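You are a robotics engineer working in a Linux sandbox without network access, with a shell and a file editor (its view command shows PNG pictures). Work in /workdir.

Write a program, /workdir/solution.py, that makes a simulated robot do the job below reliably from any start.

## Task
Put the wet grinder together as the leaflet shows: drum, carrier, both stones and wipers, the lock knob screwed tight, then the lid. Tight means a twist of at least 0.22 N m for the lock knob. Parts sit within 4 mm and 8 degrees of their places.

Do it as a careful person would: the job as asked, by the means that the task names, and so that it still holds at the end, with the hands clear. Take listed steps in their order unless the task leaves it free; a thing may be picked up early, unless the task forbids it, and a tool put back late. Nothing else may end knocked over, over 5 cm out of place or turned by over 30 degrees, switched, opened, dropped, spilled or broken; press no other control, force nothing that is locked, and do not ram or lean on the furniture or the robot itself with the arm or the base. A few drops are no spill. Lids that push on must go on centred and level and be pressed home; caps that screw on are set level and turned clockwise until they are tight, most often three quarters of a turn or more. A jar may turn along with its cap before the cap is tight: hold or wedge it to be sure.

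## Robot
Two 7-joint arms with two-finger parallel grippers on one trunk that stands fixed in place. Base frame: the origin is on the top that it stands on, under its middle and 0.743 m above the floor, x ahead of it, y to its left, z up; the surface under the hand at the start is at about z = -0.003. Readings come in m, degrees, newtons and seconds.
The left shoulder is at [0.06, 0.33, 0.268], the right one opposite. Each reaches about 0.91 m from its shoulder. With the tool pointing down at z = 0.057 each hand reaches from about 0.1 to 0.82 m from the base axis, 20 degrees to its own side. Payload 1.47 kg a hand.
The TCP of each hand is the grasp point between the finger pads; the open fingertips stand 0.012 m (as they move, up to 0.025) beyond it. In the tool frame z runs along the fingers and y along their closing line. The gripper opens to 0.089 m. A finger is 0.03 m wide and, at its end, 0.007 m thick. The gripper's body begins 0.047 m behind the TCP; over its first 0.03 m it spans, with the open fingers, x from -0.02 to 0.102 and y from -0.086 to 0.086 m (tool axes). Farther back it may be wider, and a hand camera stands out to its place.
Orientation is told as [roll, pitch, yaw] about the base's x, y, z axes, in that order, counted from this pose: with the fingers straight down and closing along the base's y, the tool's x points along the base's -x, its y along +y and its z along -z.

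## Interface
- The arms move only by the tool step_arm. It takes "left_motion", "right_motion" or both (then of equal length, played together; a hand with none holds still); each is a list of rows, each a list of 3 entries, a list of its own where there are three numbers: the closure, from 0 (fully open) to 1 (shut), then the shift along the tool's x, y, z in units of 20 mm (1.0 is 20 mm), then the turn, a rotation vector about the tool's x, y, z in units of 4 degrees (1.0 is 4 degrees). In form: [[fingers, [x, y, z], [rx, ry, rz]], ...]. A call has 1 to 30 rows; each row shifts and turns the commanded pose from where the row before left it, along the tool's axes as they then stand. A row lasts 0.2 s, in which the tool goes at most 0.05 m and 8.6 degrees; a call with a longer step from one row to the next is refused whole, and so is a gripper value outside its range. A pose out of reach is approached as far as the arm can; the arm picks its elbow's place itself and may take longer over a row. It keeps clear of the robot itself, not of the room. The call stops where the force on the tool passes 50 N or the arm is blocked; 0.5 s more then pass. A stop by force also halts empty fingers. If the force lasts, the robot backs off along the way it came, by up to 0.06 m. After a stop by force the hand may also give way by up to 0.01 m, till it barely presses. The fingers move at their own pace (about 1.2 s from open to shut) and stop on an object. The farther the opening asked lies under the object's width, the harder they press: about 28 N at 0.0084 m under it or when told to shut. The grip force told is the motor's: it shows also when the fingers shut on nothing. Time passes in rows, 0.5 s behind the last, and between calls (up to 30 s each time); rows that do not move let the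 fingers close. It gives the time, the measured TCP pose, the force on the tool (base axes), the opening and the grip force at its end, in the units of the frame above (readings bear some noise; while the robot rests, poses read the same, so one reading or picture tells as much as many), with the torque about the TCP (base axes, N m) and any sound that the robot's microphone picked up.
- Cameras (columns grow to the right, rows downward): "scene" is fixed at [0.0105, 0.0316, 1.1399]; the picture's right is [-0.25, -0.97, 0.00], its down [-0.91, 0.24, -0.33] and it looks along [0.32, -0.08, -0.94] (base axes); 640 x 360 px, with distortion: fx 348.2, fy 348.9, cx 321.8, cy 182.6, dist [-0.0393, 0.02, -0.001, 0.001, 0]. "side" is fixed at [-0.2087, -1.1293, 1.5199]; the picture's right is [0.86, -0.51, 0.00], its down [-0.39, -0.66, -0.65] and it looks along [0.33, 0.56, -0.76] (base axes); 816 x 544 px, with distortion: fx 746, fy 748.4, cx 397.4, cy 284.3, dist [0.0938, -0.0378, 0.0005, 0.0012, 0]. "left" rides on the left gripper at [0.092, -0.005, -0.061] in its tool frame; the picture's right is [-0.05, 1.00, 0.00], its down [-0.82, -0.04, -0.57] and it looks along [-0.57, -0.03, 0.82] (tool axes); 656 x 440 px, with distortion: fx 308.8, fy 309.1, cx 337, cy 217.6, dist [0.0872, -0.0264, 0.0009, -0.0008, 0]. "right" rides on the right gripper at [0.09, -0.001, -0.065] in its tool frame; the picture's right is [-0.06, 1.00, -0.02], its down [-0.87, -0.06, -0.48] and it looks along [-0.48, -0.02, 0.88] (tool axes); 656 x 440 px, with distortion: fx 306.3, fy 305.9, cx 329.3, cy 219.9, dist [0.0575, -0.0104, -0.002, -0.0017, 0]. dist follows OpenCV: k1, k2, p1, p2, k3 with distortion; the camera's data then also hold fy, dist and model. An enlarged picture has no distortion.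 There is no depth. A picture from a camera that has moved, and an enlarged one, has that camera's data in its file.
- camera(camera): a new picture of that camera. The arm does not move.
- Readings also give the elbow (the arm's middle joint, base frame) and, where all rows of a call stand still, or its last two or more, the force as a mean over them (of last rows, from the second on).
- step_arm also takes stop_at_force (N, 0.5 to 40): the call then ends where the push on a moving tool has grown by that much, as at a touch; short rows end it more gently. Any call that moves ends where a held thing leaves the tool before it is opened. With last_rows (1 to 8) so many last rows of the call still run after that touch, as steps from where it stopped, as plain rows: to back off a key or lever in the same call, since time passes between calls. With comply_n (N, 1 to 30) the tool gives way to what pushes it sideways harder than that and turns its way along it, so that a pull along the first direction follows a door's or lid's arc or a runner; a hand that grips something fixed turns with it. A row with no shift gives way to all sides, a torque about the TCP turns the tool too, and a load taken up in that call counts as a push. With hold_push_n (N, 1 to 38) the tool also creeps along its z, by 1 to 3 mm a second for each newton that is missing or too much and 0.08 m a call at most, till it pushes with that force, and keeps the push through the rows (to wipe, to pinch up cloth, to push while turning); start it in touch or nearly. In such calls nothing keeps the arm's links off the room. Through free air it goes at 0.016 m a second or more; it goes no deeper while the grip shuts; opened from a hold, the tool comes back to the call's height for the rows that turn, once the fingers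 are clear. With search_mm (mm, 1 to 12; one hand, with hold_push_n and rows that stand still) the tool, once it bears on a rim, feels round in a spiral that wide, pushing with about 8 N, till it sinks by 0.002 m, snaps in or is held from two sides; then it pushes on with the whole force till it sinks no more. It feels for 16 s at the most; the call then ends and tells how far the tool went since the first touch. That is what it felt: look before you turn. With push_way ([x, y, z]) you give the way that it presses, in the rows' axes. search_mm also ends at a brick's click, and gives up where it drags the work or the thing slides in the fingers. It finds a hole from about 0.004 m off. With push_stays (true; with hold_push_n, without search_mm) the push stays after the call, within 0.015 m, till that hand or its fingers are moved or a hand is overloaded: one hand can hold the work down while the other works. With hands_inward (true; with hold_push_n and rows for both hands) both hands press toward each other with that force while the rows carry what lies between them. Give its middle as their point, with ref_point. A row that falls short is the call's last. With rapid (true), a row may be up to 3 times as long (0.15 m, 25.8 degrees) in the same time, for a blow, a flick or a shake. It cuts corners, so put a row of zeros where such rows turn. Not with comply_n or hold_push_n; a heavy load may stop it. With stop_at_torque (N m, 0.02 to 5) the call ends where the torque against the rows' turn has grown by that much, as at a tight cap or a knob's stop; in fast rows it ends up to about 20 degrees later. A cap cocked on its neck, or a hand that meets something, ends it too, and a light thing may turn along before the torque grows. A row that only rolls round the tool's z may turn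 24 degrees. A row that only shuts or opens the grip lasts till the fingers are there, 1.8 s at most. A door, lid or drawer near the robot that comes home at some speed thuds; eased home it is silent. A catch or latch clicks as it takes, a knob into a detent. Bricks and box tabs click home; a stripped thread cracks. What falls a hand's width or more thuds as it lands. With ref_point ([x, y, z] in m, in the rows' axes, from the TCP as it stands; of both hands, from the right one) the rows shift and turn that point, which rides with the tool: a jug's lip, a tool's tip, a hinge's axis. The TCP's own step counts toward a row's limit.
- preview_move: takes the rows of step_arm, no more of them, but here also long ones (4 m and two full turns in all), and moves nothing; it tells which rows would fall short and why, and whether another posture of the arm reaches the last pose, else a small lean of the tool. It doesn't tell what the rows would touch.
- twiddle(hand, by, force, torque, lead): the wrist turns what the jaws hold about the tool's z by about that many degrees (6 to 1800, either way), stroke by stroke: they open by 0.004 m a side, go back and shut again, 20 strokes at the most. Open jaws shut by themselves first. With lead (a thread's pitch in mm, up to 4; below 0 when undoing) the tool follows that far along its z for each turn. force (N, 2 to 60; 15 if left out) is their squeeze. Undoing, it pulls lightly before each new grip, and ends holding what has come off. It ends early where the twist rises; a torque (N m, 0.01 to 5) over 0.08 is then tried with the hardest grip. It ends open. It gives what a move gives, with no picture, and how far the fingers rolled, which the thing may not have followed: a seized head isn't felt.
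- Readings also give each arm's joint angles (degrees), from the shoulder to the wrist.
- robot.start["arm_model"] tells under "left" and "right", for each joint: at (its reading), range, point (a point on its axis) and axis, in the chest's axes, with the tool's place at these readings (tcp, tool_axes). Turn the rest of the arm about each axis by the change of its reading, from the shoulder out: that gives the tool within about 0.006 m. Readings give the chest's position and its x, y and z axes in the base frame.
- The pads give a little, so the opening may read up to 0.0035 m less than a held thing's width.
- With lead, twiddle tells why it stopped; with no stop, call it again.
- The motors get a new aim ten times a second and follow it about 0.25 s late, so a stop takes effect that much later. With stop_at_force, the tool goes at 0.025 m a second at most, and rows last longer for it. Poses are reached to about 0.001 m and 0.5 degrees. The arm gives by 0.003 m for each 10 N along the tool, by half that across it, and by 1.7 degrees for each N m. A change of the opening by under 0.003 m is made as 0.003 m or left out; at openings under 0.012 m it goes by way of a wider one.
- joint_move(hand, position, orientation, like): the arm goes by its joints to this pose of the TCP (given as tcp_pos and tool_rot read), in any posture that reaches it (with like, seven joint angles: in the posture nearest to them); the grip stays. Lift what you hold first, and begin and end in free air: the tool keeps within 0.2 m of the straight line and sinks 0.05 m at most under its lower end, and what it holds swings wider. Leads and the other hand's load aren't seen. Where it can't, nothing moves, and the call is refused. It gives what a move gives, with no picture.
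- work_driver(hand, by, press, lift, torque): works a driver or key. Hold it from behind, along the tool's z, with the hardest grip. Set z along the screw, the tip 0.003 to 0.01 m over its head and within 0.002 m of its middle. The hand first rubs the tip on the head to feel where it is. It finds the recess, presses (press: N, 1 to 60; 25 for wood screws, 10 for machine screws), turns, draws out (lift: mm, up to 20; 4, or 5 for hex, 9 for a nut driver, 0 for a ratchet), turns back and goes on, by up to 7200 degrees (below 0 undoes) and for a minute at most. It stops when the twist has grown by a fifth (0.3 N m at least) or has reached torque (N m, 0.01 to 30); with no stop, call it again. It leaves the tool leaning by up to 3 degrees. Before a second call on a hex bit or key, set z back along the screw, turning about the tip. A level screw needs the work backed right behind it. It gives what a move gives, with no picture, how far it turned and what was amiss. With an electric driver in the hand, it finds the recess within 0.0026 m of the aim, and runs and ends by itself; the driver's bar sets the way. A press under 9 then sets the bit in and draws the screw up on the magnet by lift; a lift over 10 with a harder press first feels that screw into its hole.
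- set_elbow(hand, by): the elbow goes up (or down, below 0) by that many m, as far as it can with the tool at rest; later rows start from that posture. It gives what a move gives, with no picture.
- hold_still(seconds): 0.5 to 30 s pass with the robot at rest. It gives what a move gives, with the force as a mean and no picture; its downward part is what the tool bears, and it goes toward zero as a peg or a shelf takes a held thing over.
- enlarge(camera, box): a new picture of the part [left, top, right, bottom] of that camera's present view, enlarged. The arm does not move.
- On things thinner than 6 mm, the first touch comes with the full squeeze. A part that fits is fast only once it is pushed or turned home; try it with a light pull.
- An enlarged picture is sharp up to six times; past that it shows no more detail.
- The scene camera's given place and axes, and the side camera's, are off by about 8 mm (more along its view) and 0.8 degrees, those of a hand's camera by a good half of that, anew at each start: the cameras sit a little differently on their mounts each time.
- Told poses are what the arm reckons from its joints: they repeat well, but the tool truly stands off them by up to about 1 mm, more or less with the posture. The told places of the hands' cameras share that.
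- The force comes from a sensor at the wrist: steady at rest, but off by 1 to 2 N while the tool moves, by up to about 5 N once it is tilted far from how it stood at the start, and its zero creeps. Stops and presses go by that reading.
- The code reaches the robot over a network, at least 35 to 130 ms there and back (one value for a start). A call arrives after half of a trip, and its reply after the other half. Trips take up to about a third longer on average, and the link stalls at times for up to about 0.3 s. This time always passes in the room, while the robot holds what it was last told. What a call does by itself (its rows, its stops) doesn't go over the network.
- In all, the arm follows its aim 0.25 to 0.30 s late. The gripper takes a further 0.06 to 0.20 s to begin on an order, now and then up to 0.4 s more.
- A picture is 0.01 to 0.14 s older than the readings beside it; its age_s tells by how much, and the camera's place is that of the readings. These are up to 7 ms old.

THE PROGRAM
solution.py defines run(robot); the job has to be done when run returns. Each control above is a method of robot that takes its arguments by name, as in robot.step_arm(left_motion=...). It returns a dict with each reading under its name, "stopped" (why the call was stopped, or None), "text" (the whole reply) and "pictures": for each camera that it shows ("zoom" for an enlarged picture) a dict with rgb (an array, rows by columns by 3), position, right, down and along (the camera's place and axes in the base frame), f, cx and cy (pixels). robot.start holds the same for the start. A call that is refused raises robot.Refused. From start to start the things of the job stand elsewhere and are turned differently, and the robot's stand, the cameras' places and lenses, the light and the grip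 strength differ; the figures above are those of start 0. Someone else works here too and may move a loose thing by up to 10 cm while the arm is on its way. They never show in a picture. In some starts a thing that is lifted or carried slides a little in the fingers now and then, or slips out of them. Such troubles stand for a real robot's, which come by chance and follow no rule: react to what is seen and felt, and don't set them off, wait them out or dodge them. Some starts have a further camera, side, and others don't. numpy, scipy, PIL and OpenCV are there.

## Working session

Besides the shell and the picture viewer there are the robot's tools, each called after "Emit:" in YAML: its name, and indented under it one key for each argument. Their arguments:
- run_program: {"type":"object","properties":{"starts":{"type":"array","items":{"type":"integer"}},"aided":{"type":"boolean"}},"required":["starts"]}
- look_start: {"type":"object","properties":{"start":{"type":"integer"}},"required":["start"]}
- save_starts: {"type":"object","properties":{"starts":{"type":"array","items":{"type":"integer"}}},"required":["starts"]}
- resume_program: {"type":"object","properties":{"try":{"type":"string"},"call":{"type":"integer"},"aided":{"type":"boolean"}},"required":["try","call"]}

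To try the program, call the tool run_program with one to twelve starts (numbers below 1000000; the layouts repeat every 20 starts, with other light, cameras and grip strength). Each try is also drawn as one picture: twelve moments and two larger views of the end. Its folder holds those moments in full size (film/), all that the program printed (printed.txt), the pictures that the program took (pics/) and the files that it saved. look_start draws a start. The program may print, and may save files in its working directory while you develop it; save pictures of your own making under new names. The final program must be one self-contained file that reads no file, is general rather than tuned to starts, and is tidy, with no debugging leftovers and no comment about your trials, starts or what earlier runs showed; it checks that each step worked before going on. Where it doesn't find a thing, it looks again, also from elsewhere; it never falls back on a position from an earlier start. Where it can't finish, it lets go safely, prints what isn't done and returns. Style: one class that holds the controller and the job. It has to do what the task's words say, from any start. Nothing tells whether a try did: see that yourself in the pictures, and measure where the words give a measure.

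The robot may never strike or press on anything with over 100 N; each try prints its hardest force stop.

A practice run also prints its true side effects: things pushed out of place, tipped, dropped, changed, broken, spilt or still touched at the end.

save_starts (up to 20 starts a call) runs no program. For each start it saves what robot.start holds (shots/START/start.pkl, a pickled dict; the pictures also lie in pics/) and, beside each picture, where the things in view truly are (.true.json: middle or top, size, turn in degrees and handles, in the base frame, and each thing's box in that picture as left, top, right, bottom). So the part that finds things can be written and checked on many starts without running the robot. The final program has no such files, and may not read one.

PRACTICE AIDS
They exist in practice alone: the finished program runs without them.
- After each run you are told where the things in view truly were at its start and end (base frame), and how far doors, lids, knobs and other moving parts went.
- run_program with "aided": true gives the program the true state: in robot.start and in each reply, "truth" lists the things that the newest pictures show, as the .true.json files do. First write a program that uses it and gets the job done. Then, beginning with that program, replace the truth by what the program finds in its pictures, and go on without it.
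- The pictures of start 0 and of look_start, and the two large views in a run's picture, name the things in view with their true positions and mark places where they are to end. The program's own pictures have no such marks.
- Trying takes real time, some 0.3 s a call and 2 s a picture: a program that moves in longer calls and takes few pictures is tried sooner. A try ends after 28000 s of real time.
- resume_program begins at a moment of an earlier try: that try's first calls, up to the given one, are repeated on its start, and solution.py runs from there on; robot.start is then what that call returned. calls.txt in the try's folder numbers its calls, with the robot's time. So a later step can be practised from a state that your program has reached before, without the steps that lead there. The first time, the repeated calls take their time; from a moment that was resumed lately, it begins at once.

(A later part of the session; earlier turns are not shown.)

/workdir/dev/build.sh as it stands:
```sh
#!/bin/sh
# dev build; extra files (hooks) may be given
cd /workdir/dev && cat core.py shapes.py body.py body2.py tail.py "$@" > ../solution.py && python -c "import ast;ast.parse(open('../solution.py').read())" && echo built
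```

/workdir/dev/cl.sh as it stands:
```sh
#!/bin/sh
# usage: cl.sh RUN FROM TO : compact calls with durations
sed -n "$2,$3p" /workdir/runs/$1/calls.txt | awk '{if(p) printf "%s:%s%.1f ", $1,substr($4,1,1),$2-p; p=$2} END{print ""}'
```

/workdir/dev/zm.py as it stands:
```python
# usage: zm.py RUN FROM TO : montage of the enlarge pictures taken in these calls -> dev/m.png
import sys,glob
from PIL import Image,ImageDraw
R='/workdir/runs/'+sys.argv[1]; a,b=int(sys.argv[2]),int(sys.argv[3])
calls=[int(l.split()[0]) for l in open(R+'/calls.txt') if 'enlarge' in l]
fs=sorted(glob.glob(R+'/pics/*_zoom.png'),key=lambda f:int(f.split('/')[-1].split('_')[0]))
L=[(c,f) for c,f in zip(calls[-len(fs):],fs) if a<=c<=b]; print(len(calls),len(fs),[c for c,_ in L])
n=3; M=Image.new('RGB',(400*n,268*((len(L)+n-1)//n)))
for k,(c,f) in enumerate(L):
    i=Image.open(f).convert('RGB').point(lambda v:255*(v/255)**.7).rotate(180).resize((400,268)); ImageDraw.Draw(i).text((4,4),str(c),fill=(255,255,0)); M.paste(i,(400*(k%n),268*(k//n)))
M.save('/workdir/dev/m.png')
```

View /workdir/dev/m.png

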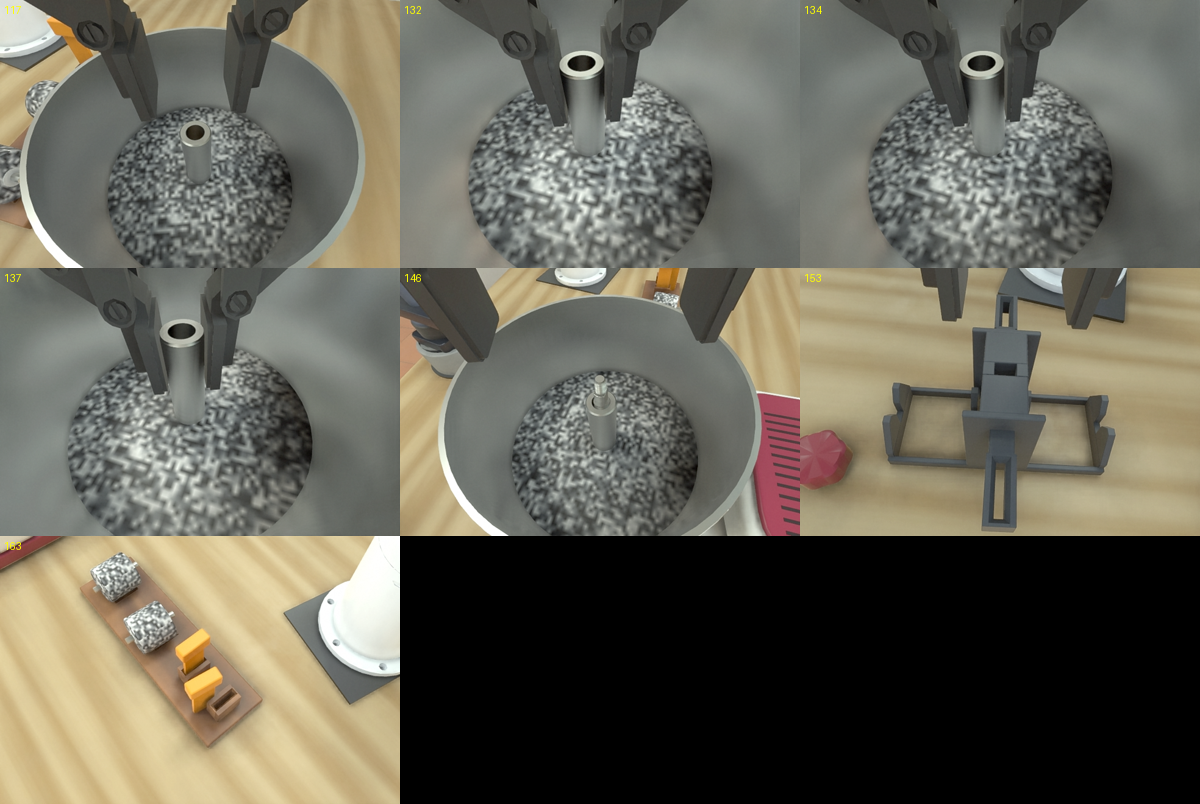

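```bash
cd /workdir/dev; ./cl.sh 060_start700 175 275; python zm.py 060_start700 225 270; cat > ../solution.py <<'EOF'
def run(robot):
    print([l for l in robot.start['text'].split('\n') if not l.startswith(('chest',)) and 'joint' not in l and 'elbow' not in l])
EOF
```

```text
176:s6.4 177:e0.1 178:p0.1 179:s6.6 180:e0.1 181:p0.5 182:s6.7 183:s2.4 184:e0.1 185:p0.0 186:s6.7 187:s1.8 188:e0.1 189:s5.8 190:p0.1 191:s3.0 192:s1.6 193:e0.2 194:p0.1 195:s6.2 196:e0.1 197:p0.3 198:s6.6 199:s1.2 200:e0.1 201:p0.1 202:s5.2 203:e0.1 204:p0.4 205:s3.8 206:e0.0 207:p0.1 208:s6.7 209:s1.0 210:e0.1 211:s26.6 212:p0.0 213:s4.2 214:e0.1 215:p0.2 216:s4.2 217:e0.0 218:s6.7 219:s1.2 220:p0.1 221:s4.4 222:e0.1 223:p0.1 224:s4.4 225:e0.1 226:p0.4 227:s6.7 228:e0.1 229:p0.1 230:s6.6 231:s1.6 232:e0.1 233:p4.8 234:p0.1 235:s1.7 236:s6.6 237:s1.2 238:e0.1 239:s1.3 240:s4.3 241:s1.4 242:s1.0 243:e0.1 244:s2.7 245:p0.2 246:s5.6 247:e0.1 248:s1.3 249:s6.7 250:s4.4 251:s4.8 252:e0.1 253:s1.4 254:s6.6 255:s4.4 256:s18.6 257:s1.7 258:s2.6 259:s1.6 260:s1.7 261:e0.1 262:s8.4 263:p0.1 264:p0.3 265:s1.2 266:s5.6 267:e0.1 268:s1.3 269:s4.2 270:s2.0 271:s1.0 272:e0.1 273:s2.7 274:p0.3 275:s6.2 
138 138 [225, 228, 232, 238, 243, 247, 252, 261, 267]
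```

View /workdir/dev/m.png

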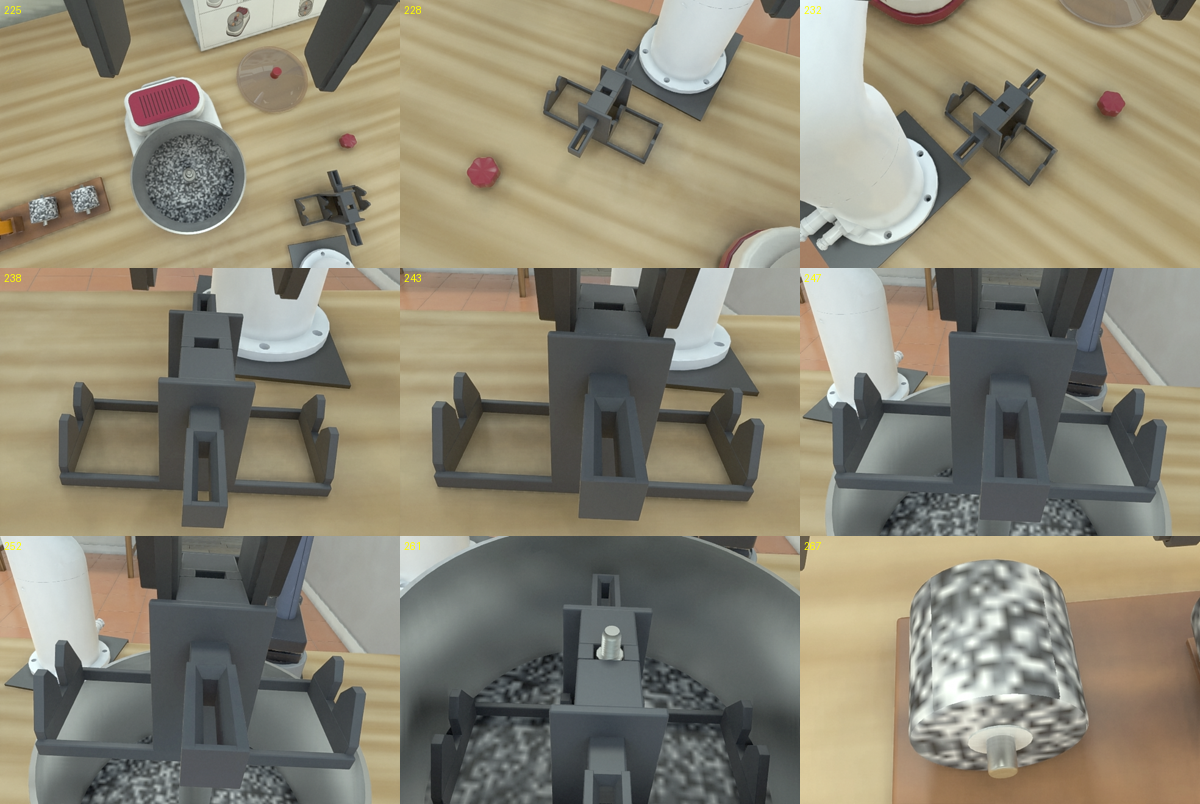

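Emit:
resume_program:
  try: "060_start700"
  call: 256

```text
start 700: the program ran to its end; ended at 592 s after 0 calls; force stops 1, the hardest at 50 N; side effects: wg carrier is still touched; picture: runs/069_start700/film.png
truly, at the start (base frame, m): wet grinder base middle [0.37, -0.07, 0.086], turned -80.0 degrees; grinder drum middle [0.46, 0.227, 0.05], turned -60.0 degrees; roller carrier middle [0.287, -0.352, 0.037], turned -77.0 degrees; roller stone middle [0.297, 0.224, 0.031], turned -173.0 degrees; roller stone middle [0.305, 0.142, 0.031], turned -168.0 degrees; batter wiper middle [0.283, 0.325, 0.05], turned 93.0 degrees; batter wiper middle [0.275, 0.287, 0.05], turned 102.0 degrees; grinder lid middle [0.531, -0.314, 0.02], turned -95.0 degrees; lock knob middle [0.345, -0.455, 0.008], turned -54.0 degrees; roller holder middle [0.286, 0.233, 0.015], turned -78.0 degrees
truly, at the end (base frame, m): wet grinder base middle [0.371, -0.068, 0.086], turned -80.0 degrees; grinder drum middle [0.314, -0.077, 0.122], turned -173.0 degrees; roller carrier middle [0.315, -0.078, 0.123], turned -80.0 degrees; roller stone middle [0.297, 0.224, 0.031], turned -173.0 degrees; roller stone middle [0.305, 0.142, 0.031], turned -168.0 degrees; batter wiper middle [0.283, 0.325, 0.05], turned 93.0 degrees; batter wiper middle [0.275, 0.287, 0.05], turned 102.0 degrees; grinder lid middle [0.531, -0.314, 0.02], turned -95.0 degrees; lock knob middle [0.345, -0.455, 0.008], turned -54.0 degrees; roller holder middle [0.286, 0.233, 0.015], turned -78.0 degrees
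['time: 591.8', 'left_tcp_pos: [0.2264, 0.5291, 0.4]', 'left_tool_rot: [0.1, 0.0, 170.0]', 'left_contact_force: [-0.1, -0.3, 0.3]', 'left_mean force: [-0.01, -0.36, 0.2]', 'left_moment: [0.05, -0.01, 0.01]', 'left_finger_gap: 0.0884', 'left_gripper_force: 0.1', 'right_tcp_pos: [0.3212, -0.0772, 0.1753]', 'right_tool_rot: [0.4, -18.1, -169.8]', 'right_contact_force: [4.7, 2.4, 2.6]', 'right_mean force: [0.04, 1.21, 5.9]', 'right_moment: [-0.06, 0.01, 0.01]', 'right_finger_gap: 0.024', 'right_gripper_force: 28.4', 'the right tool went since the first touch: [0.0002, 0.0001, -0.0002]', 'stops so far: 1, the hardest at 50 N']
```

```bash
cd /workdir/dev; ./build.sh; cd ../runs; for k in carrier drum lid; do echo $k; grep -h "lowered $k" 044*/log.txt 038*/log.txt 036*/log.txt 030*/log.txt 042*/log.txt | python -c "
import sys,re
z=[]
for l in sys.stdin:
    m=re.findall(r'\[([^\]]*)\]',l)[1].split(); z.append(round(float(m[2]),1))
print(sorted(z))"; done
```

```text
built
carrier
[-0.9, -0.7, -0.6, -0.6, -0.5, -0.5, -0.4, -0.3, -0.3, -0.3, -0.3, -0.3, -0.2, -0.2, -0.2, -0.2, -0.2, -0.1, -0.1, -0.1, -0.1, -0.1, -0.1, -0.0, -0.0, 0.1, 0.1, 0.1, 0.1, 0.2, 0.2, 0.2, 0.2, 0.2, 0.2, 0.3, 0.3, 0.3, 0.3, 0.3, 0.4, 0.4, 0.4, 0.4, 0.5, 0.5, 0.5, 0.6, 0.6, 0.7, 0.8, 0.8, 1.0, 6.9, 13.6, 13.7, 13.9, 14.0, 16.3, 23.8, 24.7, 24.9, 25.3, 27.3, 27.4, 27.6, 27.7, 28.9]
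drum
[-0.6, -0.2, -0.1, 0.1, 0.1, 0.2, 0.2, 0.3, 0.3, 0.4, 0.4, 0.5, 0.5, 0.6, 0.6, 0.6, 0.6, 0.6, 0.7, 0.7, 0.7, 0.7, 0.7, 0.7, 0.8, 0.8, 0.8, 0.8, 0.9, 0.9, 1.0, 1.1, 1.1, 1.1, 1.1, 1.1, 1.2, 1.2, 1.3, 1.3, 1.3, 1.4, 1.4, 1.5, 1.7, 1.7, 2.2, 2.2, 2.4, 2.5, 2.7, 53.0, 55.8, 57.5, 79.4]
lid
[-3.6, -3.1, -1.7, -1.5, -1.4, -1.4, -1.4, -1.2, -1.2, -1.1, -1.1, -1.1, -1.1, -1.1, -0.9, -0.9, -0.8, -0.8, -0.8, -0.7, -0.6, -0.6, -0.5, -0.4, -0.1, 0.1, 0.2, 0.3, 0.4, 0.4, 0.5, 0.6, 0.6, 0.6, 0.6, 0.6, 0.7, 0.8, 0.8, 0.8, 0.8, 0.9, 1.0, 1.0, 1.1, 1.2, 1.3, 1.3, 1.4, 1.5, 1.6]
```

Emit:
run_program:
  starts: [700,705,411,301,213,204]
  aided: true

```text
start 700: the program ran to its end; ended at 857 s after 325 calls; force stops 0; side effects: none; picture: runs/070_start700/film.png
truly, at the start (base frame, m): wet grinder base middle [0.37, -0.07, 0.086], turned -80.0 degrees; grinder drum middle [0.46, 0.227, 0.05], turned -60.0 degrees; roller carrier middle [0.287, -0.352, 0.037], turned -77.0 degrees; roller stone middle [0.297, 0.224, 0.031], turned -173.0 degrees; roller stone middle [0.305, 0.142, 0.031], turned -168.0 degrees; batter wiper middle [0.283, 0.325, 0.05], turned 93.0 degrees; batter wiper middle [0.275, 0.287, 0.05], turned 102.0 degrees; grinder lid middle [0.531, -0.314, 0.02], turned -95.0 degrees; lock knob middle [0.345, -0.455, 0.008], turned -54.0 degrees; roller holder middle [0.286, 0.233, 0.015], turned -78.0 degrees
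truly, at the end (base frame, m): wet grinder base middle [0.37, -0.07, 0.086], turned -80.0 degrees; grinder drum middle [0.314, -0.08, 0.122], turned -83.0 degrees; roller carrier middle [0.314, -0.08, 0.123], turned -80.0 degrees; roller stone middle [0.322, -0.124, 0.103], turned 100.0 degrees; roller stone middle [0.306, -0.036, 0.103], turned 100.0 degrees; batter wiper middle [0.258, -0.09, 0.125], turned 101.0 degrees; batter wiper middle [0.372, -0.069, 0.125], turned 100.0 degrees; grinder lid middle [0.314, -0.08, 0.192], turned -116.0 degrees; lock knob middle [0.314, -0.08, 0.174], turned 88.0 degrees
The grinder is assembled.

start 705: the program ran to its end; ended at 900 s after 349 calls; force stops 0; side effects: none; picture: runs/070_start705/film.png
truly, at the start (base frame, m): wet grinder base middle [0.442, 0.048, 0.088], turned -65.0 degrees; grinder drum middle [0.387, 0.36, 0.05], turned -61.0 degrees; roller carrier middle [0.322, -0.233, 0.037], turned -65.0 degrees; roller stone middle [0.204, 0.249, 0.031], turned -168.0 degrees; roller stone middle [0.228, 0.168, 0.031], turned -172.0 degrees; batter wiper middle [0.18, 0.365, 0.05], turned 102.0 degrees; batter wiper middle [0.184, 0.333, 0.05], turned 89.0 degrees; grinder lid middle [0.522, -0.202, 0.019], turned -86.0 degrees; lock knob middle [0.411, -0.334, 0.007], turned -72.0 degrees; roller holder middle [0.202, 0.26, 0.015], turned -78.0 degrees
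truly, at the end (base frame, m): wet grinder base middle [0.442, 0.048, 0.088], turned -65.0 degrees; grinder drum middle [0.389, 0.023, 0.125], turned -37.0 degrees; roller carrier middle [0.388, 0.023, 0.126], turned -65.0 degrees; roller stone middle [0.369, 0.062, 0.106], turned 115.0 degrees; roller stone middle [0.409, -0.021, 0.106], turned 115.0 degrees; batter wiper middle [0.442, 0.049, 0.129], turned -65.0 degrees; batter wiper middle [0.334, -0.003, 0.129], turned -65.0 degrees; grinder lid middle [0.389, 0.023, 0.198], turned -149.0 degrees; lock knob middle [0.388, 0.023, 0.179], turned -132.0 degrees
The grinder is assembled.

start 411: the program ran to its end; ended at 1389 s after 576 calls; force stops 0; side effects: none; picture: runs/070_start411/film.png
truly, at the start (base frame, m): wet grinder base middle [0.43, 0.012, 0.095], turned -90.0 degrees; grinder drum middle [0.539, 0.278, 0.056], turned -90.0 degrees; roller carrier middle [0.269, -0.214, 0.042], turned -91.0 degrees; roller stone middle [0.383, 0.288, 0.036], turned 179.0 degrees; roller stone middle [0.382, 0.2, 0.036], turned 179.0 degrees; batter wiper middle [0.4, 0.396, 0.056], turned 73.0 degrees; batter wiper middle [0.385, 0.36, 0.056], turned 89.0 degrees; grinder lid middle [0.425, -0.357, 0.024], turned -93.0 degrees; lock knob middle [0.186, -0.332, 0.011], turned -89.0 degrees; roller holder middle [0.384, 0.3, 0.019], turned -91.0 degrees
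truly, at the end (base frame, m): wet grinder base middle [0.43, 0.012, 0.095], turned -90.0 degrees; grinder drum middle [0.369, 0.012, 0.134], turned -120.0 degrees; roller carrier middle [0.369, 0.012, 0.135], turned -90.0 degrees; roller stone middle [0.369, -0.035, 0.114], turned 90.0 degrees; roller stone middle [0.368, 0.062, 0.114], turned 90.0 degrees; batter wiper middle [0.431, 0.012, 0.138], turned 88.0 degrees; batter wiper middle [0.306, 0.012, 0.138], turned 90.0 degrees; grinder lid middle [0.425, -0.357, 0.024], turned -93.0 degrees; lock knob middle [0.387, 0.333, 0.027], turned -57.0 degrees
Trying again: the fingers missed the knob
Trying again: the fingers missed the knob
Trying again: the fingers missed the knob
Trying again: the fingers missed the knob
Trying again: the right hand does not get there
Trying again: the fingers missed the knob
Trying again: the fingers missed the knob
Trying again: the fingers missed the knob
Trying again: the fingers missed the knob
Not fitted: knob, lid

start 301: the program ran to its end; ended at 877 s after 332 calls; force stops 0; side effects: none; picture: runs/070_start301/film.png
truly, at the start (base frame, m): wet grinder base middle [0.439, 0.082, 0.088], turned -91.0 degrees; grinder drum middle [0.487, 0.317, 0.048], turned -107.0 degrees; roller carrier middle [0.279, -0.202, 0.034], turned -85.0 degrees; roller stone middle [0.209, 0.309, 0.027], turned 178.0 degrees; roller stone middle [0.207, 0.219, 0.027], turned 178.0 degrees; batter wiper middle [0.213, 0.434, 0.048], turned -92.0 degrees; batter wiper middle [0.212, 0.381, 0.048], turned 88.0 degrees; grinder lid middle [0.484, -0.262, 0.015], turned -104.0 degrees; lock knob middle [0.261, -0.321, 0.002], turned -104.0 degrees; wet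 grinder leaflet middle [0.724, -0.292, 0.131], turned -90.0 degrees; roller holder middle [0.21, 0.321, 0.01], turned -92.0 degrees
truly, at the end (base frame, m): wet grinder base middle [0.439, 0.082, 0.088], turned -91.0 degrees; grinder drum middle [0.378, 0.082, 0.127], turned -139.0 degrees; roller carrier middle [0.377, 0.083, 0.128], turned -90.0 degrees; roller stone middle [0.378, 0.131, 0.106], turned 90.0 degrees; roller stone middle [0.378, 0.033, 0.106], turned -90.0 degrees; batter wiper middle [0.314, 0.083, 0.131], turned -90.0 degrees; batter wiper middle [0.441, 0.083, 0.131], turned 90.0 degrees; grinder lid middle [0.377, 0.083, 0.204], turned -136.0 degrees; lock knob middle [0.377, 0.083, 0.184], turned -157.0 degrees; roller holder middle [0.21, 0.321, 0.01], turned -92.0 degrees
The grinder is assembled.

start 213: the program ran to its end; ended at 989 s after 370 calls; force stops 0; side effects: none; picture: runs/070_start213/film.png
truly, at the start (base frame, m): wet grinder base middle [0.387, -0.196, 0.089], turned -98.0 degrees; grinder drum middle [0.441, 0.078, 0.049], turned -91.0 degrees; roller carrier middle [0.367, -0.452, 0.035], turned -77.0 degrees; roller stone middle [0.24, 0.075, 0.028], turned -159.0 degrees; roller stone middle [0.261, -0.014, 0.028], turned -159.0 degrees; batter wiper middle [0.179, 0.203, 0.049], turned 110.0 degrees; batter wiper middle [0.203, 0.14, 0.049], turned 111.0 degrees; grinder lid middle [0.554, -0.51, 0.016], turned -91.0 degrees; lock knob middle [0.28, -0.601, 0.003], turned -68.0 degrees; roller holder middle [0.225, 0.082, 0.011], turned -69.0 degrees
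truly, at the end (base frame, m): wet grinder base middle [0.387, -0.196, 0.089], turned -98.0 degrees; grinder drum middle [0.323, -0.188, 0.129], turned -98.0 degrees; roller carrier middle [0.324, -0.187, 0.13], turned -98.0 degrees; roller stone middle [0.316, -0.235, 0.108], turned -98.0 degrees; roller stone middle [0.331, -0.135, 0.108], turned -98.0 degrees; batter wiper middle [0.261, -0.177, 0.133], turned -99.0 degrees; batter wiper middle [0.388, -0.196, 0.133], turned -99.0 degrees; grinder lid middle [0.324, -0.187, 0.207], turned -158.0 degrees; lock knob middle [0.324, -0.187, 0.187], turned -98.0 degrees
Trying again: the knob is no longer where it was
The grinder is assembled.

start 204: the program ran to its end; ended at 863 s after 333 calls; force stops 0; side effects: none; picture: runs/070_start204/film.png
truly, at the start (base frame, m): wet grinder base middle [0.394, 0.071, 0.09], turned -113.0 degrees; grinder drum middle [0.549, 0.268, 0.05], turned -81.0 degrees; roller carrier middle [0.198, -0.15, 0.035], turned -86.0 degrees; roller stone middle [0.379, 0.358, 0.028], turned 145.0 degrees; roller stone middle [0.327, 0.284, 0.028], turned 145.0 degrees; batter wiper middle [0.453, 0.463, 0.049], turned 55.0 degrees; batter wiper middle [0.419, 0.438, 0.049], turned 58.0 degrees; grinder lid middle [0.403, -0.244, 0.016], turned -101.0 degrees; lock knob middle [0.218, -0.292, 0.003], turned -112.0 degrees; roller holder middle [0.386, 0.369, 0.011], turned -125.0 degrees; wet grinder leaflet middle [0.648, -0.344, 0.115], turned -102.0 degrees
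truly, at the end (base frame, m): wet grinder base middle [0.394, 0.071, 0.09], turned -113.0 degrees; grinder drum middle [0.335, 0.096, 0.13], turned -71.0 degrees; roller carrier middle [0.335, 0.095, 0.131], turned 68.0 degrees; roller stone middle [0.354, 0.142, 0.109], turned 68.0 degrees; roller stone middle [0.317, 0.049, 0.109], turned 67.0 degrees; batter wiper middle [0.395, 0.071, 0.134], turned 68.0 degrees; batter wiper middle [0.276, 0.12, 0.134], turned 69.0 degrees; grinder lid middle [0.335, 0.096, 0.208], turned -64.0 degrees; lock knob middle [0.335, 0.096, 0.188], turned -23.0 degrees
The grinder is assembled.
```

```bash
cd /workdir/runs; n=$(grep -n "install knob" 070_start411/log.txt | head -1 | cut -d: -f1); tail -n +$n 070_start411/log.txt | grep -v -E "blob|guess" | cut -c1-190 | head -90
```

```text
[275] == install knob try 1 cpu 38
[281] plan knob left rests 2.0752 32.4247 48.4247 [  0.67 -79.04   0.03 290.58  -8.43  -3.16]
[284] v038 measure knob share 1.00 [ 0.47 -0.95  0.01  0.01  0.   -0.38]
[286] descended None [ 0.7  -0.23  0.63] [67.9, 52.2, 12.9, 74.1, -2.2, 51.9, 108.0]
[288] grip 32.0 32.4247 27.9 [0.0, 0.1, 0.2]
[289] v039 hold knob share 1.00 [-0.07 -0.07  0.07 -0.06 -0.13  0.27]
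[290] lifted 32.0 [0.2, 0.2, 0.0] None
[291] set down knob -1.3181 2.6806 [  0.33   2.15   0.03 179.76   0.03   6.  ]
[303] v040 found knob share 0.83 [414.77 337.93  26.11  90.14  -1.17]
[303] == install knob try 2 cpu 49
[305] plan knob left rests 6.0097 32.4247 48.4247 [ 0.35 -2.76  0.04 93.38 27.39 -5.7 ]
[309] v041 measure knob share 0.55 [-1.66  0.27  0.07 -0.61 -0.6   1.18]
[311] descended None [-0.06 -0.4   0.42] [18.0, 2.6, -4.2, 150.9, -49.3, 37.1, -31.6]
[313] grip 36.7 32.4247 28.1 [-0.2, 0.1, 0.5]
[314] v042 hold knob share 0.70 [ -3.96   0.08  -1.84   0.29 -14.24   2.27]
[315] lifted 36.7 [-0.2, 0.5, -0.3] None
[316] set down knob 4.4624 23.3313 [  0.32  -7.16   0.03 222.72  36.64 -39.67]
[328] v043 found knob share 0.95 [389.35 290.97  42.07 164.54  56.09]
[328] == install knob try 3 cpu 61
[330] plan knob left rests 26.2797 32.4247 48.4247 [  0.34  -4.06   0.04 244.86 -32.91  24.76]
[334] v044 measure knob share 0.87 [ 0.01 -0.66  0.6  -0.02  1.03 -0.53]
[336] descended None [-0.24  0.29  0.32] [43.6, 37.8, -58.4, 123.8, 48.4, 87.0, 14.0]
[338] grip 32.0 32.4247 27.7 [0.2, 0.2, 0.6]
[339] v045 hold knob share 0.81 [ 7.57  0.   -3.15 -0.03  7.76  1.87]
[340] lifted 32.0 [0.1, 0.0, 0.1] None
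[341] set down knob 21.8248 94.2547 [  0.32   1.13   0.03 210.46  12.17 -20.69]
[353] v046 found knob share 0.90 [397.34 331.47  27.45  90.19 -57.59]
[353] == install knob try 4 cpu 100
[355] plan knob left rests 12.3833 32.4247 48.4247 [ 0.32 -3.35  0.04 31.27 34.62  1.72]
[360] v047 measure knob share 1.00 [-0.29 -0.62 -0.4   0.22 -0.8  -0.96]
[362] descended stopped in row 16 (left hand): the force on the tool changed by as much as  [ 0.57  0.3  -5.25] [131.0, -12.8, -109.2, 147.8, -55.2, 58.3, -87.0]
[363] MISHAP the fingers missed the knob
[372] v048 found lid share 0.87 [ 425.09 -357.22   -0.79    0.19    0.81]
[380] v049 found knob share 0.96 [397.27 331.25  27.01  90.1  -58.1 ]
[380] == install knob try 5 cpu 113
[382] plan knob left rests 12.443 32.4247 48.4247 [ 0.32 -3.38  0.04 30.56 34.85  1.56]
[385] v050 measure knob share 1.00 [-0.22 -0.14  0.05 -0.02 -0.96 -0.37]
[387] descended stopped in row 16 (left hand): the force on the tool changed by as much as  [ 0.04 -0.61 -5.07] [106.2, 27.4, -80.3, 151.6, -8.6, 37.8, -121.7]
[388] MISHAP the fingers missed the knob
[397] v051 found lid share 0.84 [ 425.13 -357.28   -0.68    0.15    0.58]
[406] v052 found knob share 0.97 [397.49 331.9   27.09  90.22 -58.54]
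[406] == install knob try 6 cpu 125
[408] plan knob left rests 11.929 32.4247 48.4247 [ 0.32 -3.24  0.04 30.27 34.72  1.13]
[411] v053 measure knob share 1.00 [-0.34 -0.02 -0.08  0.06 -0.81 -0.16]
[413] descended stopped in row 17 (left hand): the force on the tool changed by as much as  [ 0.62 -0.31 -5.27] [108.2, 30.2, -81.4, 152.4, -3.9, 36.7, -125.3]
[414] MISHAP the fingers missed the knob
[423] v054 found lid share 0.82 [ 425.07 -357.23   -0.73    0.19    0.63]
[432] v055 found knob share 0.99 [397.71 333.06  27.09  89.53 -56.91]
[432] == install knob try 7 cpu 137
[434] plan knob left rests 13.0412 32.4247 48.4247 [ 0.32 -3.05  0.04 30.26 34.71  2.02]
[437] v056 measure knob share 1.00 [-0.26 -0.34 -0.05  0.12 -1.43 -0.5 ]
[440] descended stopped in row 17 (left hand): the force on the tool changed by as much as  [-0.97 -1.33 -5.64] [107.9, 34.0, -80.4, 151.5, 2.4, 37.4, -130.1]
[441] MISHAP the fingers missed the knob
[449] v057 found lid share 0.85 [ 424.66 -357.24   -0.42    0.47    1.75]
[457] v058 found knob share 0.89 [395.82 335.76  26.35  90.08 122.9 ]
[457] == install knob try 8 cpu 148
[460] plan knob right rests 9.0269 32.4247 48.4247 [  0.72  64.7    0.04 333.19 -31.18 -23.54]
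[465] v059 measure knob share 0.73 [ 1.56  1.12 -0.41 -4.41 -3.51  0.4 ]
[468] MISHAP the right hand does not get there
[477] v060 found knob share 0.91 [395.89 335.9   26.35  90.29 -57.55]
[485] v061 found lid share 0.88 [ 425.07 -357.31   -0.54    0.27   -0.14]
[485] == install knob try 9 cpu 158
[490] plan knob left rests 15.4535 32.4247 48.4247 [ 0.33 -2.39  0.04 32.8  31.48 10.35]
[494] v062 measure knob share 0.99 [-0.19 -0.38  0.5  -1.38 -0.94 -0.51]
[496] descended stopped in row 17 (left hand): the force on the tool changed by as much as  [ 0.39 -1.29 -4.21] [88.5, 18.1, -69.4, 145.8, -13.2, 45.6, -121.9]
[497] MISHAP the fingers missed the knob
[506] v063 found lid share 0.84 [ 425.12 -357.32   -0.58    0.17    1.22]
[515] v064 found knob share 0.99 [396.73 337.5   27.06  89.45 -56.36]
[515] == install knob try 10 cpu 172
[517] plan knob left rests 12.1838 32.4247 48.4247 [ 0.32 -2.29  0.04 29.89 34.74  1.91]
[520] v065 measure knob share 1.00 [-0.3   0.06  0.2  -0.06 -1.41 -0.38]
[522] descended stopped in row 17 (left hand): the force on the tool changed by as much as  [-0.88 -0.07 -4.89] [55.4, 4.3, -35.1, 149.6, -42.6, 47.7, -97.4]
[523] MISHAP the fingers missed the knob
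[531] v066 found lid share 0.88 [ 424.85 -357.36   -0.78    0.26    0.2 ]
[540] v067 found knob share 0.95 [396.74 338.79  27.39  89.51 -56.12]
[540] == install knob try 11 cpu 184
[542] plan knob left rests 12.166 32.4247 48.4247 [ 0.32 -2.08  0.04 30.04 34.78  1.95]
[545] v068 measure knob share 1.00 [-0.19 -0.38 -0.17  0.06 -1.48 -0.78]
[547] descended stopped in row 17 (left hand): the force on the tool changed by as much as  [-1.1  -0.83 -5.31] [31.4, 3.9, -11.0, 149.2, -44.6, 49.0, -95.3]
[548] MISHAP the fingers missed the knob
[556] v069 found lid share 0.85 [ 424.77 -357.45   -1.18    0.34    0.17]
[565] v070 found knob share 0.94 [396.9  339.05  27.44  89.65 -56.41]
[565] == install knob try 12 cpu 196
[567] plan knob left rests 10.7803 32.4247 48.4247 [ 0.32 -2.03  0.04 29.99 34.8   1.75]
[571] v071 measure knob share 1.00 [-0.42 -0.16  0.11 -0.02 -1.31 -0.65]
[573] descended stopped in row 17 (left hand): the force on the tool changed by as much as  [-0.88 -0.46 -4.73] [24.2, 3.8, -4.1, 149.1, -44.8, 49.4, -95.4]
[574] MISHAP the fingers missed the knob
[576] real 1146.6764 cpu 204.9164
```

```bash
cd /workdir/runs; grep -E "lowered (wiper|knob|carrier)|searched|pulled" 070_start{700,705,301,213,204}/log.txt | sed 's/stopped in row [0-9]* ([a-z]* hand): the force on the tool changed by as much as [a-z ]*/STOP /; s/070_start//; s/.log.txt//' | cut -c1-170
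```

```text
700:[167] lowered carrier 0.0 STOP [ 0.28  0.21 -0.51] [-0.5, -0.1, 0.3] [-0.02, -0.02, 0.01]
700:[244] lowered wiper 0.0 None [0.73 0.36 0.76] [-1.1, -0.4, 0.2] [0.06, -0.01, 0.0]
700:[267] lowered wiper 0.0 None [ 0.22 -0.02  0.06] [0.0, -0.5, 0.1] [0.07, 0.0, 0.0]
700:[291] lowered knob 0.0 STOP [-0.5  -0.03  8.06] [0.3, 0.4, 0.6] [-0.07, 0.04, 0.02]
700:[293] pulled [314.5 -80.  204.7] [314.4 -80.  204.7] STOP [0.1, 0.1, 0.3]
705:[182] lowered carrier 0.0 STOP [ 0.08 -1.15 -0.08] [0.1, -0.6, 0.4] [0.05, 0.05, -0.01]
705:[263] lowered wiper 0.003 STOP [-0.05  1.91 54.36] [1.7, -0.4, 0.6] [0.27, -0.35, 0.07]
705:[264] searched stopped in row 2 (left hand): it sank and bears again, or is held from two  h: [0.0028, 0.0014, -0.0589]
705:[264] lowered wiper [-0.15  4.35 -6.23] [-0.5, -1.5, 0.4]
705:[289] lowered wiper 0.0 None [-0.05  1.19  0.04] [2.2, -0.1, 0.5] [0.19, -0.19, 0.05]
705:[314] lowered knob 0.0 STOP [-0.33  0.17  7.4 ] [1.0, 0.4, 0.5] [0.05, 0.13, -0.03]
705:[316] pulled [388.4  22.8 207.8] [388.4  22.8 207.8] STOP [-0.5, -1.0, -1.4]
301:[171] lowered carrier 0.0 None [ 0.77 -0.39  0.51] [-1.4, -0.5, 3.1] [-0.07, 0.0, 0.01]
301:[250] lowered wiper 0.0 None [0.2  0.47 0.03] [-0.7, 0.0, -0.1] [0.01, 0.07, 0.0]
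301:[272] lowered wiper 0.0 STOP [ 0.02  1.38 59.05] [-1.8, 0.0, 1.6] [0.02, 0.22, 0.0]
301:[273] searched stopped in row 2 (left hand): it sank and bears again, or is held from two  ch: [-0.0025, 0.0005, -0.0607]
301:[273] lowered wiper [ 0.02  2.93 -2.63] [0.0, 0.1, 0.5]
301:[297] lowered knob 0.0 STOP [-0.36 -0.14  9.07] [-0.2, 0.2, 0.1] [-0.07, 0.03, 0.01]
301:[299] pulled [377.6  82.4 214.5] [377.5  82.4 214.5] STOP [-0.7, -1.1, -1.1]
213:[168] lowered carrier 0.0 STOP [0.18 0.43 0.53] [-0.5, -0.3, -0.3] [0.03, 0.02, 0.0]
213:[243] lowered wiper 0.0 STOP [-0.39 -1.   60.  ] [-2.9, 0.2, 0.7] [0.09, 0.25, 0.01]
213:[244] searched stopped in row 2 (right hand): it sank and bears again, or is held from two ouch: [-0.0023, -0.0004, -0.0608]
213:[244] lowered wiper [ 0.2  -2.73 -1.5 ] [-0.2, -0.7, 0.0]
213:[270] lowered wiper 0.0 None [-0.09 -0.43 -0.28] [0.0, 0.0, -0.6] [0.02, 0.01, 0.0]
213:[336] lowered knob 0.0 STOP [-0.05 -0.04 10.88] [0.4, 0.1, -0.1] [0.03, 0.04, 0.0]
213:[338] pulled [ 323.8 -186.2  216.2] [ 323.8 -186.2  216.2] STOP [-0.1, -0.5, -0.9]
204:[173] lowered carrier 0.0 STOP [-0.1  -0.07  0.96] [0.0, 0.3, -1.6] [-0.04, 0.0, 0.0]
204:[249] lowered wiper 0.0 None [-0.12 -0.01 -0.39] [-0.6, -0.1, -0.5] [0.02, -0.02, -0.01]
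204:[273] lowered wiper 0.0 None [ 0.37 -0.61 -0.83] [-0.3, -0.1, -0.5] [0.02, -0.03, -0.01]
204:[297] lowered knob 0.0 STOP [0.07 0.15 9.6 ] [-1.0, 0.3, 0.2] [-0.04, -0.13, -0.01]
204:[299] pulled [335.   95.6 217.1] [335.   95.6 217.2] STOP [-0.6, -0.3, -0.8]
```

```bash
cd /workdir/runs; grep -n "holder" 070_start411/log.txt | cut -c1-160; echo; for d in 070_* 044_* 038_* 036_* 030_*; do echo -n "$d $(grep -h 'found holder' $d/log.txt | head -1 | awk '{print $6}') | "; done; ls 070_start411/*holder* 070_start411/d0*.pkl; head -60 070_start411/log.txt | grep -v -E "guess|blob" | cut -c1-150
```

```text
44:[114] v008 found holder share 0.41 [ 0.  0.  0.  0. -0.  0.]

070_start204 0.80 | 070_start213 0.80 | 070_start301 0.88 | 070_start411 0.41 | 070_start700 0.71 | 070_start705 0.66 | 044_start405 0.76 | 044_start407 0.61 | 044_start408 0.99 | 044_start410 0.69 | 044_start411 0.60 | 044_start412 0.67 | 044_start413 0.85 | 044_start414 0.75 | 044_start415 0.83 | 044_start416 0.68 | 044_start417 0.97 | 044_start418 0.92 | 038_start300 0.81 | 038_start301 0.87 | 038_start302 0.77 | 038_start303 0.74 | 038_start304 0.78 | 038_start305 0.88 | 038_start306 0.84 | 038_start308 0.76 | 038_start309 0.57 | 038_start317 0.92 | 038_start318 0.85 | 038_start319  | 036_start212  | 036_start213 0.79 | 036_start214 0.87 | 036_start215 0.95 | 036_start216 0.68 | 036_start217 0.87 | 036_start218 0.77 | 036_start219  | 036_start225 0.64 | 036_start227 0.68 | 036_start231 0.83 | 036_start232 0.57 | 030_start200 0.57 | 030_start201 0.83 | 030_start202 0.78 | 030_start203 0.96 | 030_start204 0.77 | 030_start205 0.67 | 030_start206 0.85 | 030_start207 0.64 | 030_start208 0.98 | 030_start209 0.73 | 030_start210 0.72 | 030_start211 0.87 | 070_start411/d008.pkl
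070_start411/d040.pkl
070_start411/d041.pkl
070_start411/d042.pkl
070_start411/d043.pkl
070_start411/d046.pkl
070_start411/d049.pkl
070_start411/d052.pkl
070_start411/d055.pkl
070_start411/d058.pkl
070_start411/d060.pkl
070_start411/d064.pkl
070_start411/d067.pkl
070_start411/d070.pkl
070_start411/v008_found_holder.jpg
[59] calibrated [ 0.83 -1.53 -0.01  0.19  0.04  0.08  2.56 -0.31  4.98  0.26  0.05 -0.24 -0.22 -4.95  1.16 -0.04  0.08] [0.95 0.94 0.93 0.96 0.95 0.95
[59] calibrated [ 0.83 -1.53 -0.01  0.19  0.04  0.08  2.56 -0.31  4.98  0.26  0.05 -0.24 -0.   -0.    0.   -0.   -0.  ] [0.95 0.94 0.93 0.96 0.95 0.95
[59] calibrated [ 0.83 -1.53 -0.01  0.19  0.04  0.08  2.56 -0.31  4.98  0.26  0.05 -0.24 -0.   -0.    0.    6.   -0.  ] [0.95 0.94 0.93 0.96 0.95 0.95
[59] calibrated [ 0.83 -1.53 -0.01  0.19  0.04  0.08  2.56 -0.31  4.98  0.26  0.05 -0.24  0.   -0.    0.   -6.   -0.  ] [0.95 0.94 0.93 0.96 0.95 0.95
[59] calibrated [ 0.85 -1.48 -0.03  0.21  0.03  0.09  2.56 -0.26  4.96  0.29  0.05 -0.26 -0.01 -0.01 -0.2   3.92  0.01] [0.8  0.65 0.94 0.66 0.8  0.78
[59] calibrated [ 0.85 -1.47 -0.03  0.22  0.03  0.09  2.54 -0.26  4.96  0.29  0.06 -0.26 -0.01 -0.01 -0.22 -7.85  0.02] [0.79 0.67 0.94 0.72 0.88 0.77
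[59] calibrated [ 0.83 -1.53 -0.01  0.19  0.04  0.08  2.56 -0.31  4.98  0.26  0.05 -0.24 -0.   -0.    0.   -0.   -0.  ] [0.95 0.94 0.93 0.96 0.95 0.95
[66] v000 found drum share 0.85 [539.35 278.12  -0.4    0.07  -0.15]
[73] v001 found lid share 0.84 [ 424.82 -357.38   -0.38    0.21    1.21]
[81] v002 found carrier share 0.80 [ 269.39 -213.47   -0.84    0.01   89.23]
[88] v003 found knob share 0.86 [ 185.5  -331.82   -0.25    0.54   31.55]
[96] v004 found stone share 0.81 [382.58 200.54  36.36   0.04  -1.12]
[102] v005 found stone share 0.89 [383.68 288.36  36.29   0.2   -0.92]
[108] v006 found wiper share 0.83 [400.39 396.27 101.     0.02  73.38]
[114] v007 found wiper share 0.76 [385.08 360.39 101.22   0.23  88.89]
[114] v008 found holder share 0.41 [ 0.  0.  0.  0. -0.  0.]
[114] == install drum try 1 cpu 23
[116] plan drum left puts 0.1362 23.8862 39.8862 [ 0.48 -6.18  0.08 96.03 -0.   -0.  ]
[120] v009 measure drum share 0.85 [ 0.1   0.05 -0.47  0.17 -0.13  0.2 ]
[122] descended None [-0.37  0.18 -0.17] [44.8, 19.3, -39.6, 124.4, 18.2, 41.9, -96.7]
[124] felt tube 24.0
[127] felt tube 23.2
[130] felt tube 23.2
[134] grip 22.0 23.8862 28.2 [0.9, 0.4, 0.1]
[135] v010 hold drum share 0.89 [ 0.1   0.49 -0.18 -0.12  0.    0.03]
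[136] lifted 22.0 [-0.1, 0.1, -10.8] None
[137] v011 hold drum share 0.88 [ 0.02 -0.31 -0.08  0.25  0.19  0.02]
[140] v012 hold drum share 0.85 [ 0.46 -0.07  0.56  0.22  0.17 -0.  ]
[144] lowered drum 0.0 stopped in row 7 (left hand): the force on the tool changed by as much as w [ 0.4  -0.05  0.66] [0.2, 0.3, -9.0] [-0.03, 0.02, 
[149] v013 measure drum share 0.79 [ 1.01 -0.15  0.44  0.06 -0.12  0.3 ]
[149] == install carrier try 1 cpu 25
[153] plan carrier right puts 0.1738 25.9398 41.9398 [  0.24  29.1    0.1  150.14  -0.     0.  ]
```

```bash
cd /workdir/runs/070_start411; python -c "
import cv2,numpy as np
a=cv2.imread('v008_found_holder.jpg');b=cv2.imread('v049_found_knob.jpg');print(a.shape,b.shape)
if a.shape[1]<b.shape[1]: a=np.hstack([a,a*0])
cv2.imwrite('/workdir/dev/m.png',np.vstack([a,b]))"; sed -n 1,400p /workdir/dev/core.py | grep -n -A75 "^def make_model" | cut -d- -f2- | head -130
```

```text
(440, 1312, 3) (440, 1312, 3)
126:def make_model(solids, loops=(), bulk=(), step=2.0):
    """Edge samples and faces of convex solids.

    Loops are closed lines on faces that look up. Bulk takes room and hides things, but is not fitted.
    """
    parts = [*solids, *bulk]
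    corners = np.vstack([*parts, *loops])
    planes, edges, first = [], [], 0
    for k, solid in enumerate(parts):
        hull = ConvexHull(solid)
        faces = hull.equations
        planes.append(np.unique(np.round(faces, 5), axis=0))
        for f, (triangle, neighbours) in enumerate(zip(hull.simplices + first, hull.neighbors)):
            for c, g in enumerate(neighbours):
                if g > f and faces[f, :3] @ faces[g, :3] < 0.9999:
                    edges.append((triangle[c - 1], triangle[c - 2], k, *faces[f, :3], *faces[g, :3]))
        first += len(solid)
    for loop in loops:
        edges += [(first + c, first + (c + 1) % len(loop), -1, *UP, *UP) for c in range(len(loop))]
        first += len(loop)
    edges = np.array(edges)
    i, j, owner = edges[:, :3].astype(int).T
    length = norm(corners[j] - corners[i])
    count = np.maximum(1, np.round(length / np.where(owner < len(solids), step, 4))).astype(int)
    e = np.repeat(np.arange(len(edges)), count)
    t = np.concatenate([(np.arange(n) + 0.5) / n for n in count])[:, None]
    points = corners[i[e]] * (1 - t) + corners[j[e]] * t
    shown = owner[e] < len(solids)
    for k, faces in enumerate(planes):
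        shown &= ((points @ faces[:, :3].T + faces[:, 3]).max(1) > 0.05) | (owner[e] == k) | (owner[e] < 0)
    e = e[shown]
    return Bag(points=points[shown] / 1000, along=(corners[j[e]] - corners[i[e]]) / length[e, None],
               n1=edges[e, 3:6], n2=edges[e, 6:9], drawn=owner[e] < 0,
               weight=np.minimum(1, length[e] / count[e] / step), cloud=points / 1000, corners=corners / 1000,
               solids=[s / 1000 for s in parts], planes=[faces * [1, 1, 1, 0.001] for faces in planes],
               bounds=np.array([[s.min(0), s.max(0)] for s in parts]) / 1000)


def clearance(model, points, limit=0.02):
    """About how near the points come to the model, up to a limit; below zero inside."""
    points = points[((points > model.bounds.min((0, 1)) - limit) & (points < model.bounds.max((0, 1)) + limit)).all(1)]
    for faces, (low, high) in zip(model.planes, model.bounds if len(points) else ()):
        near = points[((points > low - limit) & (points < high + limit)).all(1)]
        if len(near):
            limit = min(limit, (near @ faces[:, :3].T + faces[:, 3]).max(1).min())
        if limit < 0:
            break
    return limit


def hidden(model, eye, points):
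    """Which sight lines from the eye to the points pass through the model."""
    ray = points - eye
    end = 1 - 0.0004 / norm(ray)
    hit = np.zeros(len(points), bool)
    for faces in model.planes:
        rate = ray @ faces[:, :3].T
        t = -(faces[:, :3] @ eye + faces[:, 3] + 0.00005) / np.where(np.abs(rate) < 1e-12, 1e-12, rate)
        enter, leave = np.where(rate < 0, t, 0).max(1), np.where(rate >= 0, t, 1e9).min(1)
        hit |= (0 < enter) & (enter < leave) & (enter < end)
    return hit


# ---------------------------------------------------------------- pictures

def camera_pose(picture):
    U, _, Vt = np.linalg.svd(np.c_[picture["right"], picture["down"], picture["along"]])
    return pose(U @ Vt, picture["position"])


def make_view(picture):
    return Bag(rgb=picture["rgb"], told=camera_pose(picture), f=picture["f"],
               centre=np.array([picture["cx"], picture["cy"]]) - 0.5, screens=[],
               image=cv2.GaussianBlur(np.sqrt(picture["rgb"].astype(np.float32) / 255), (0, 0), 0.8))
```

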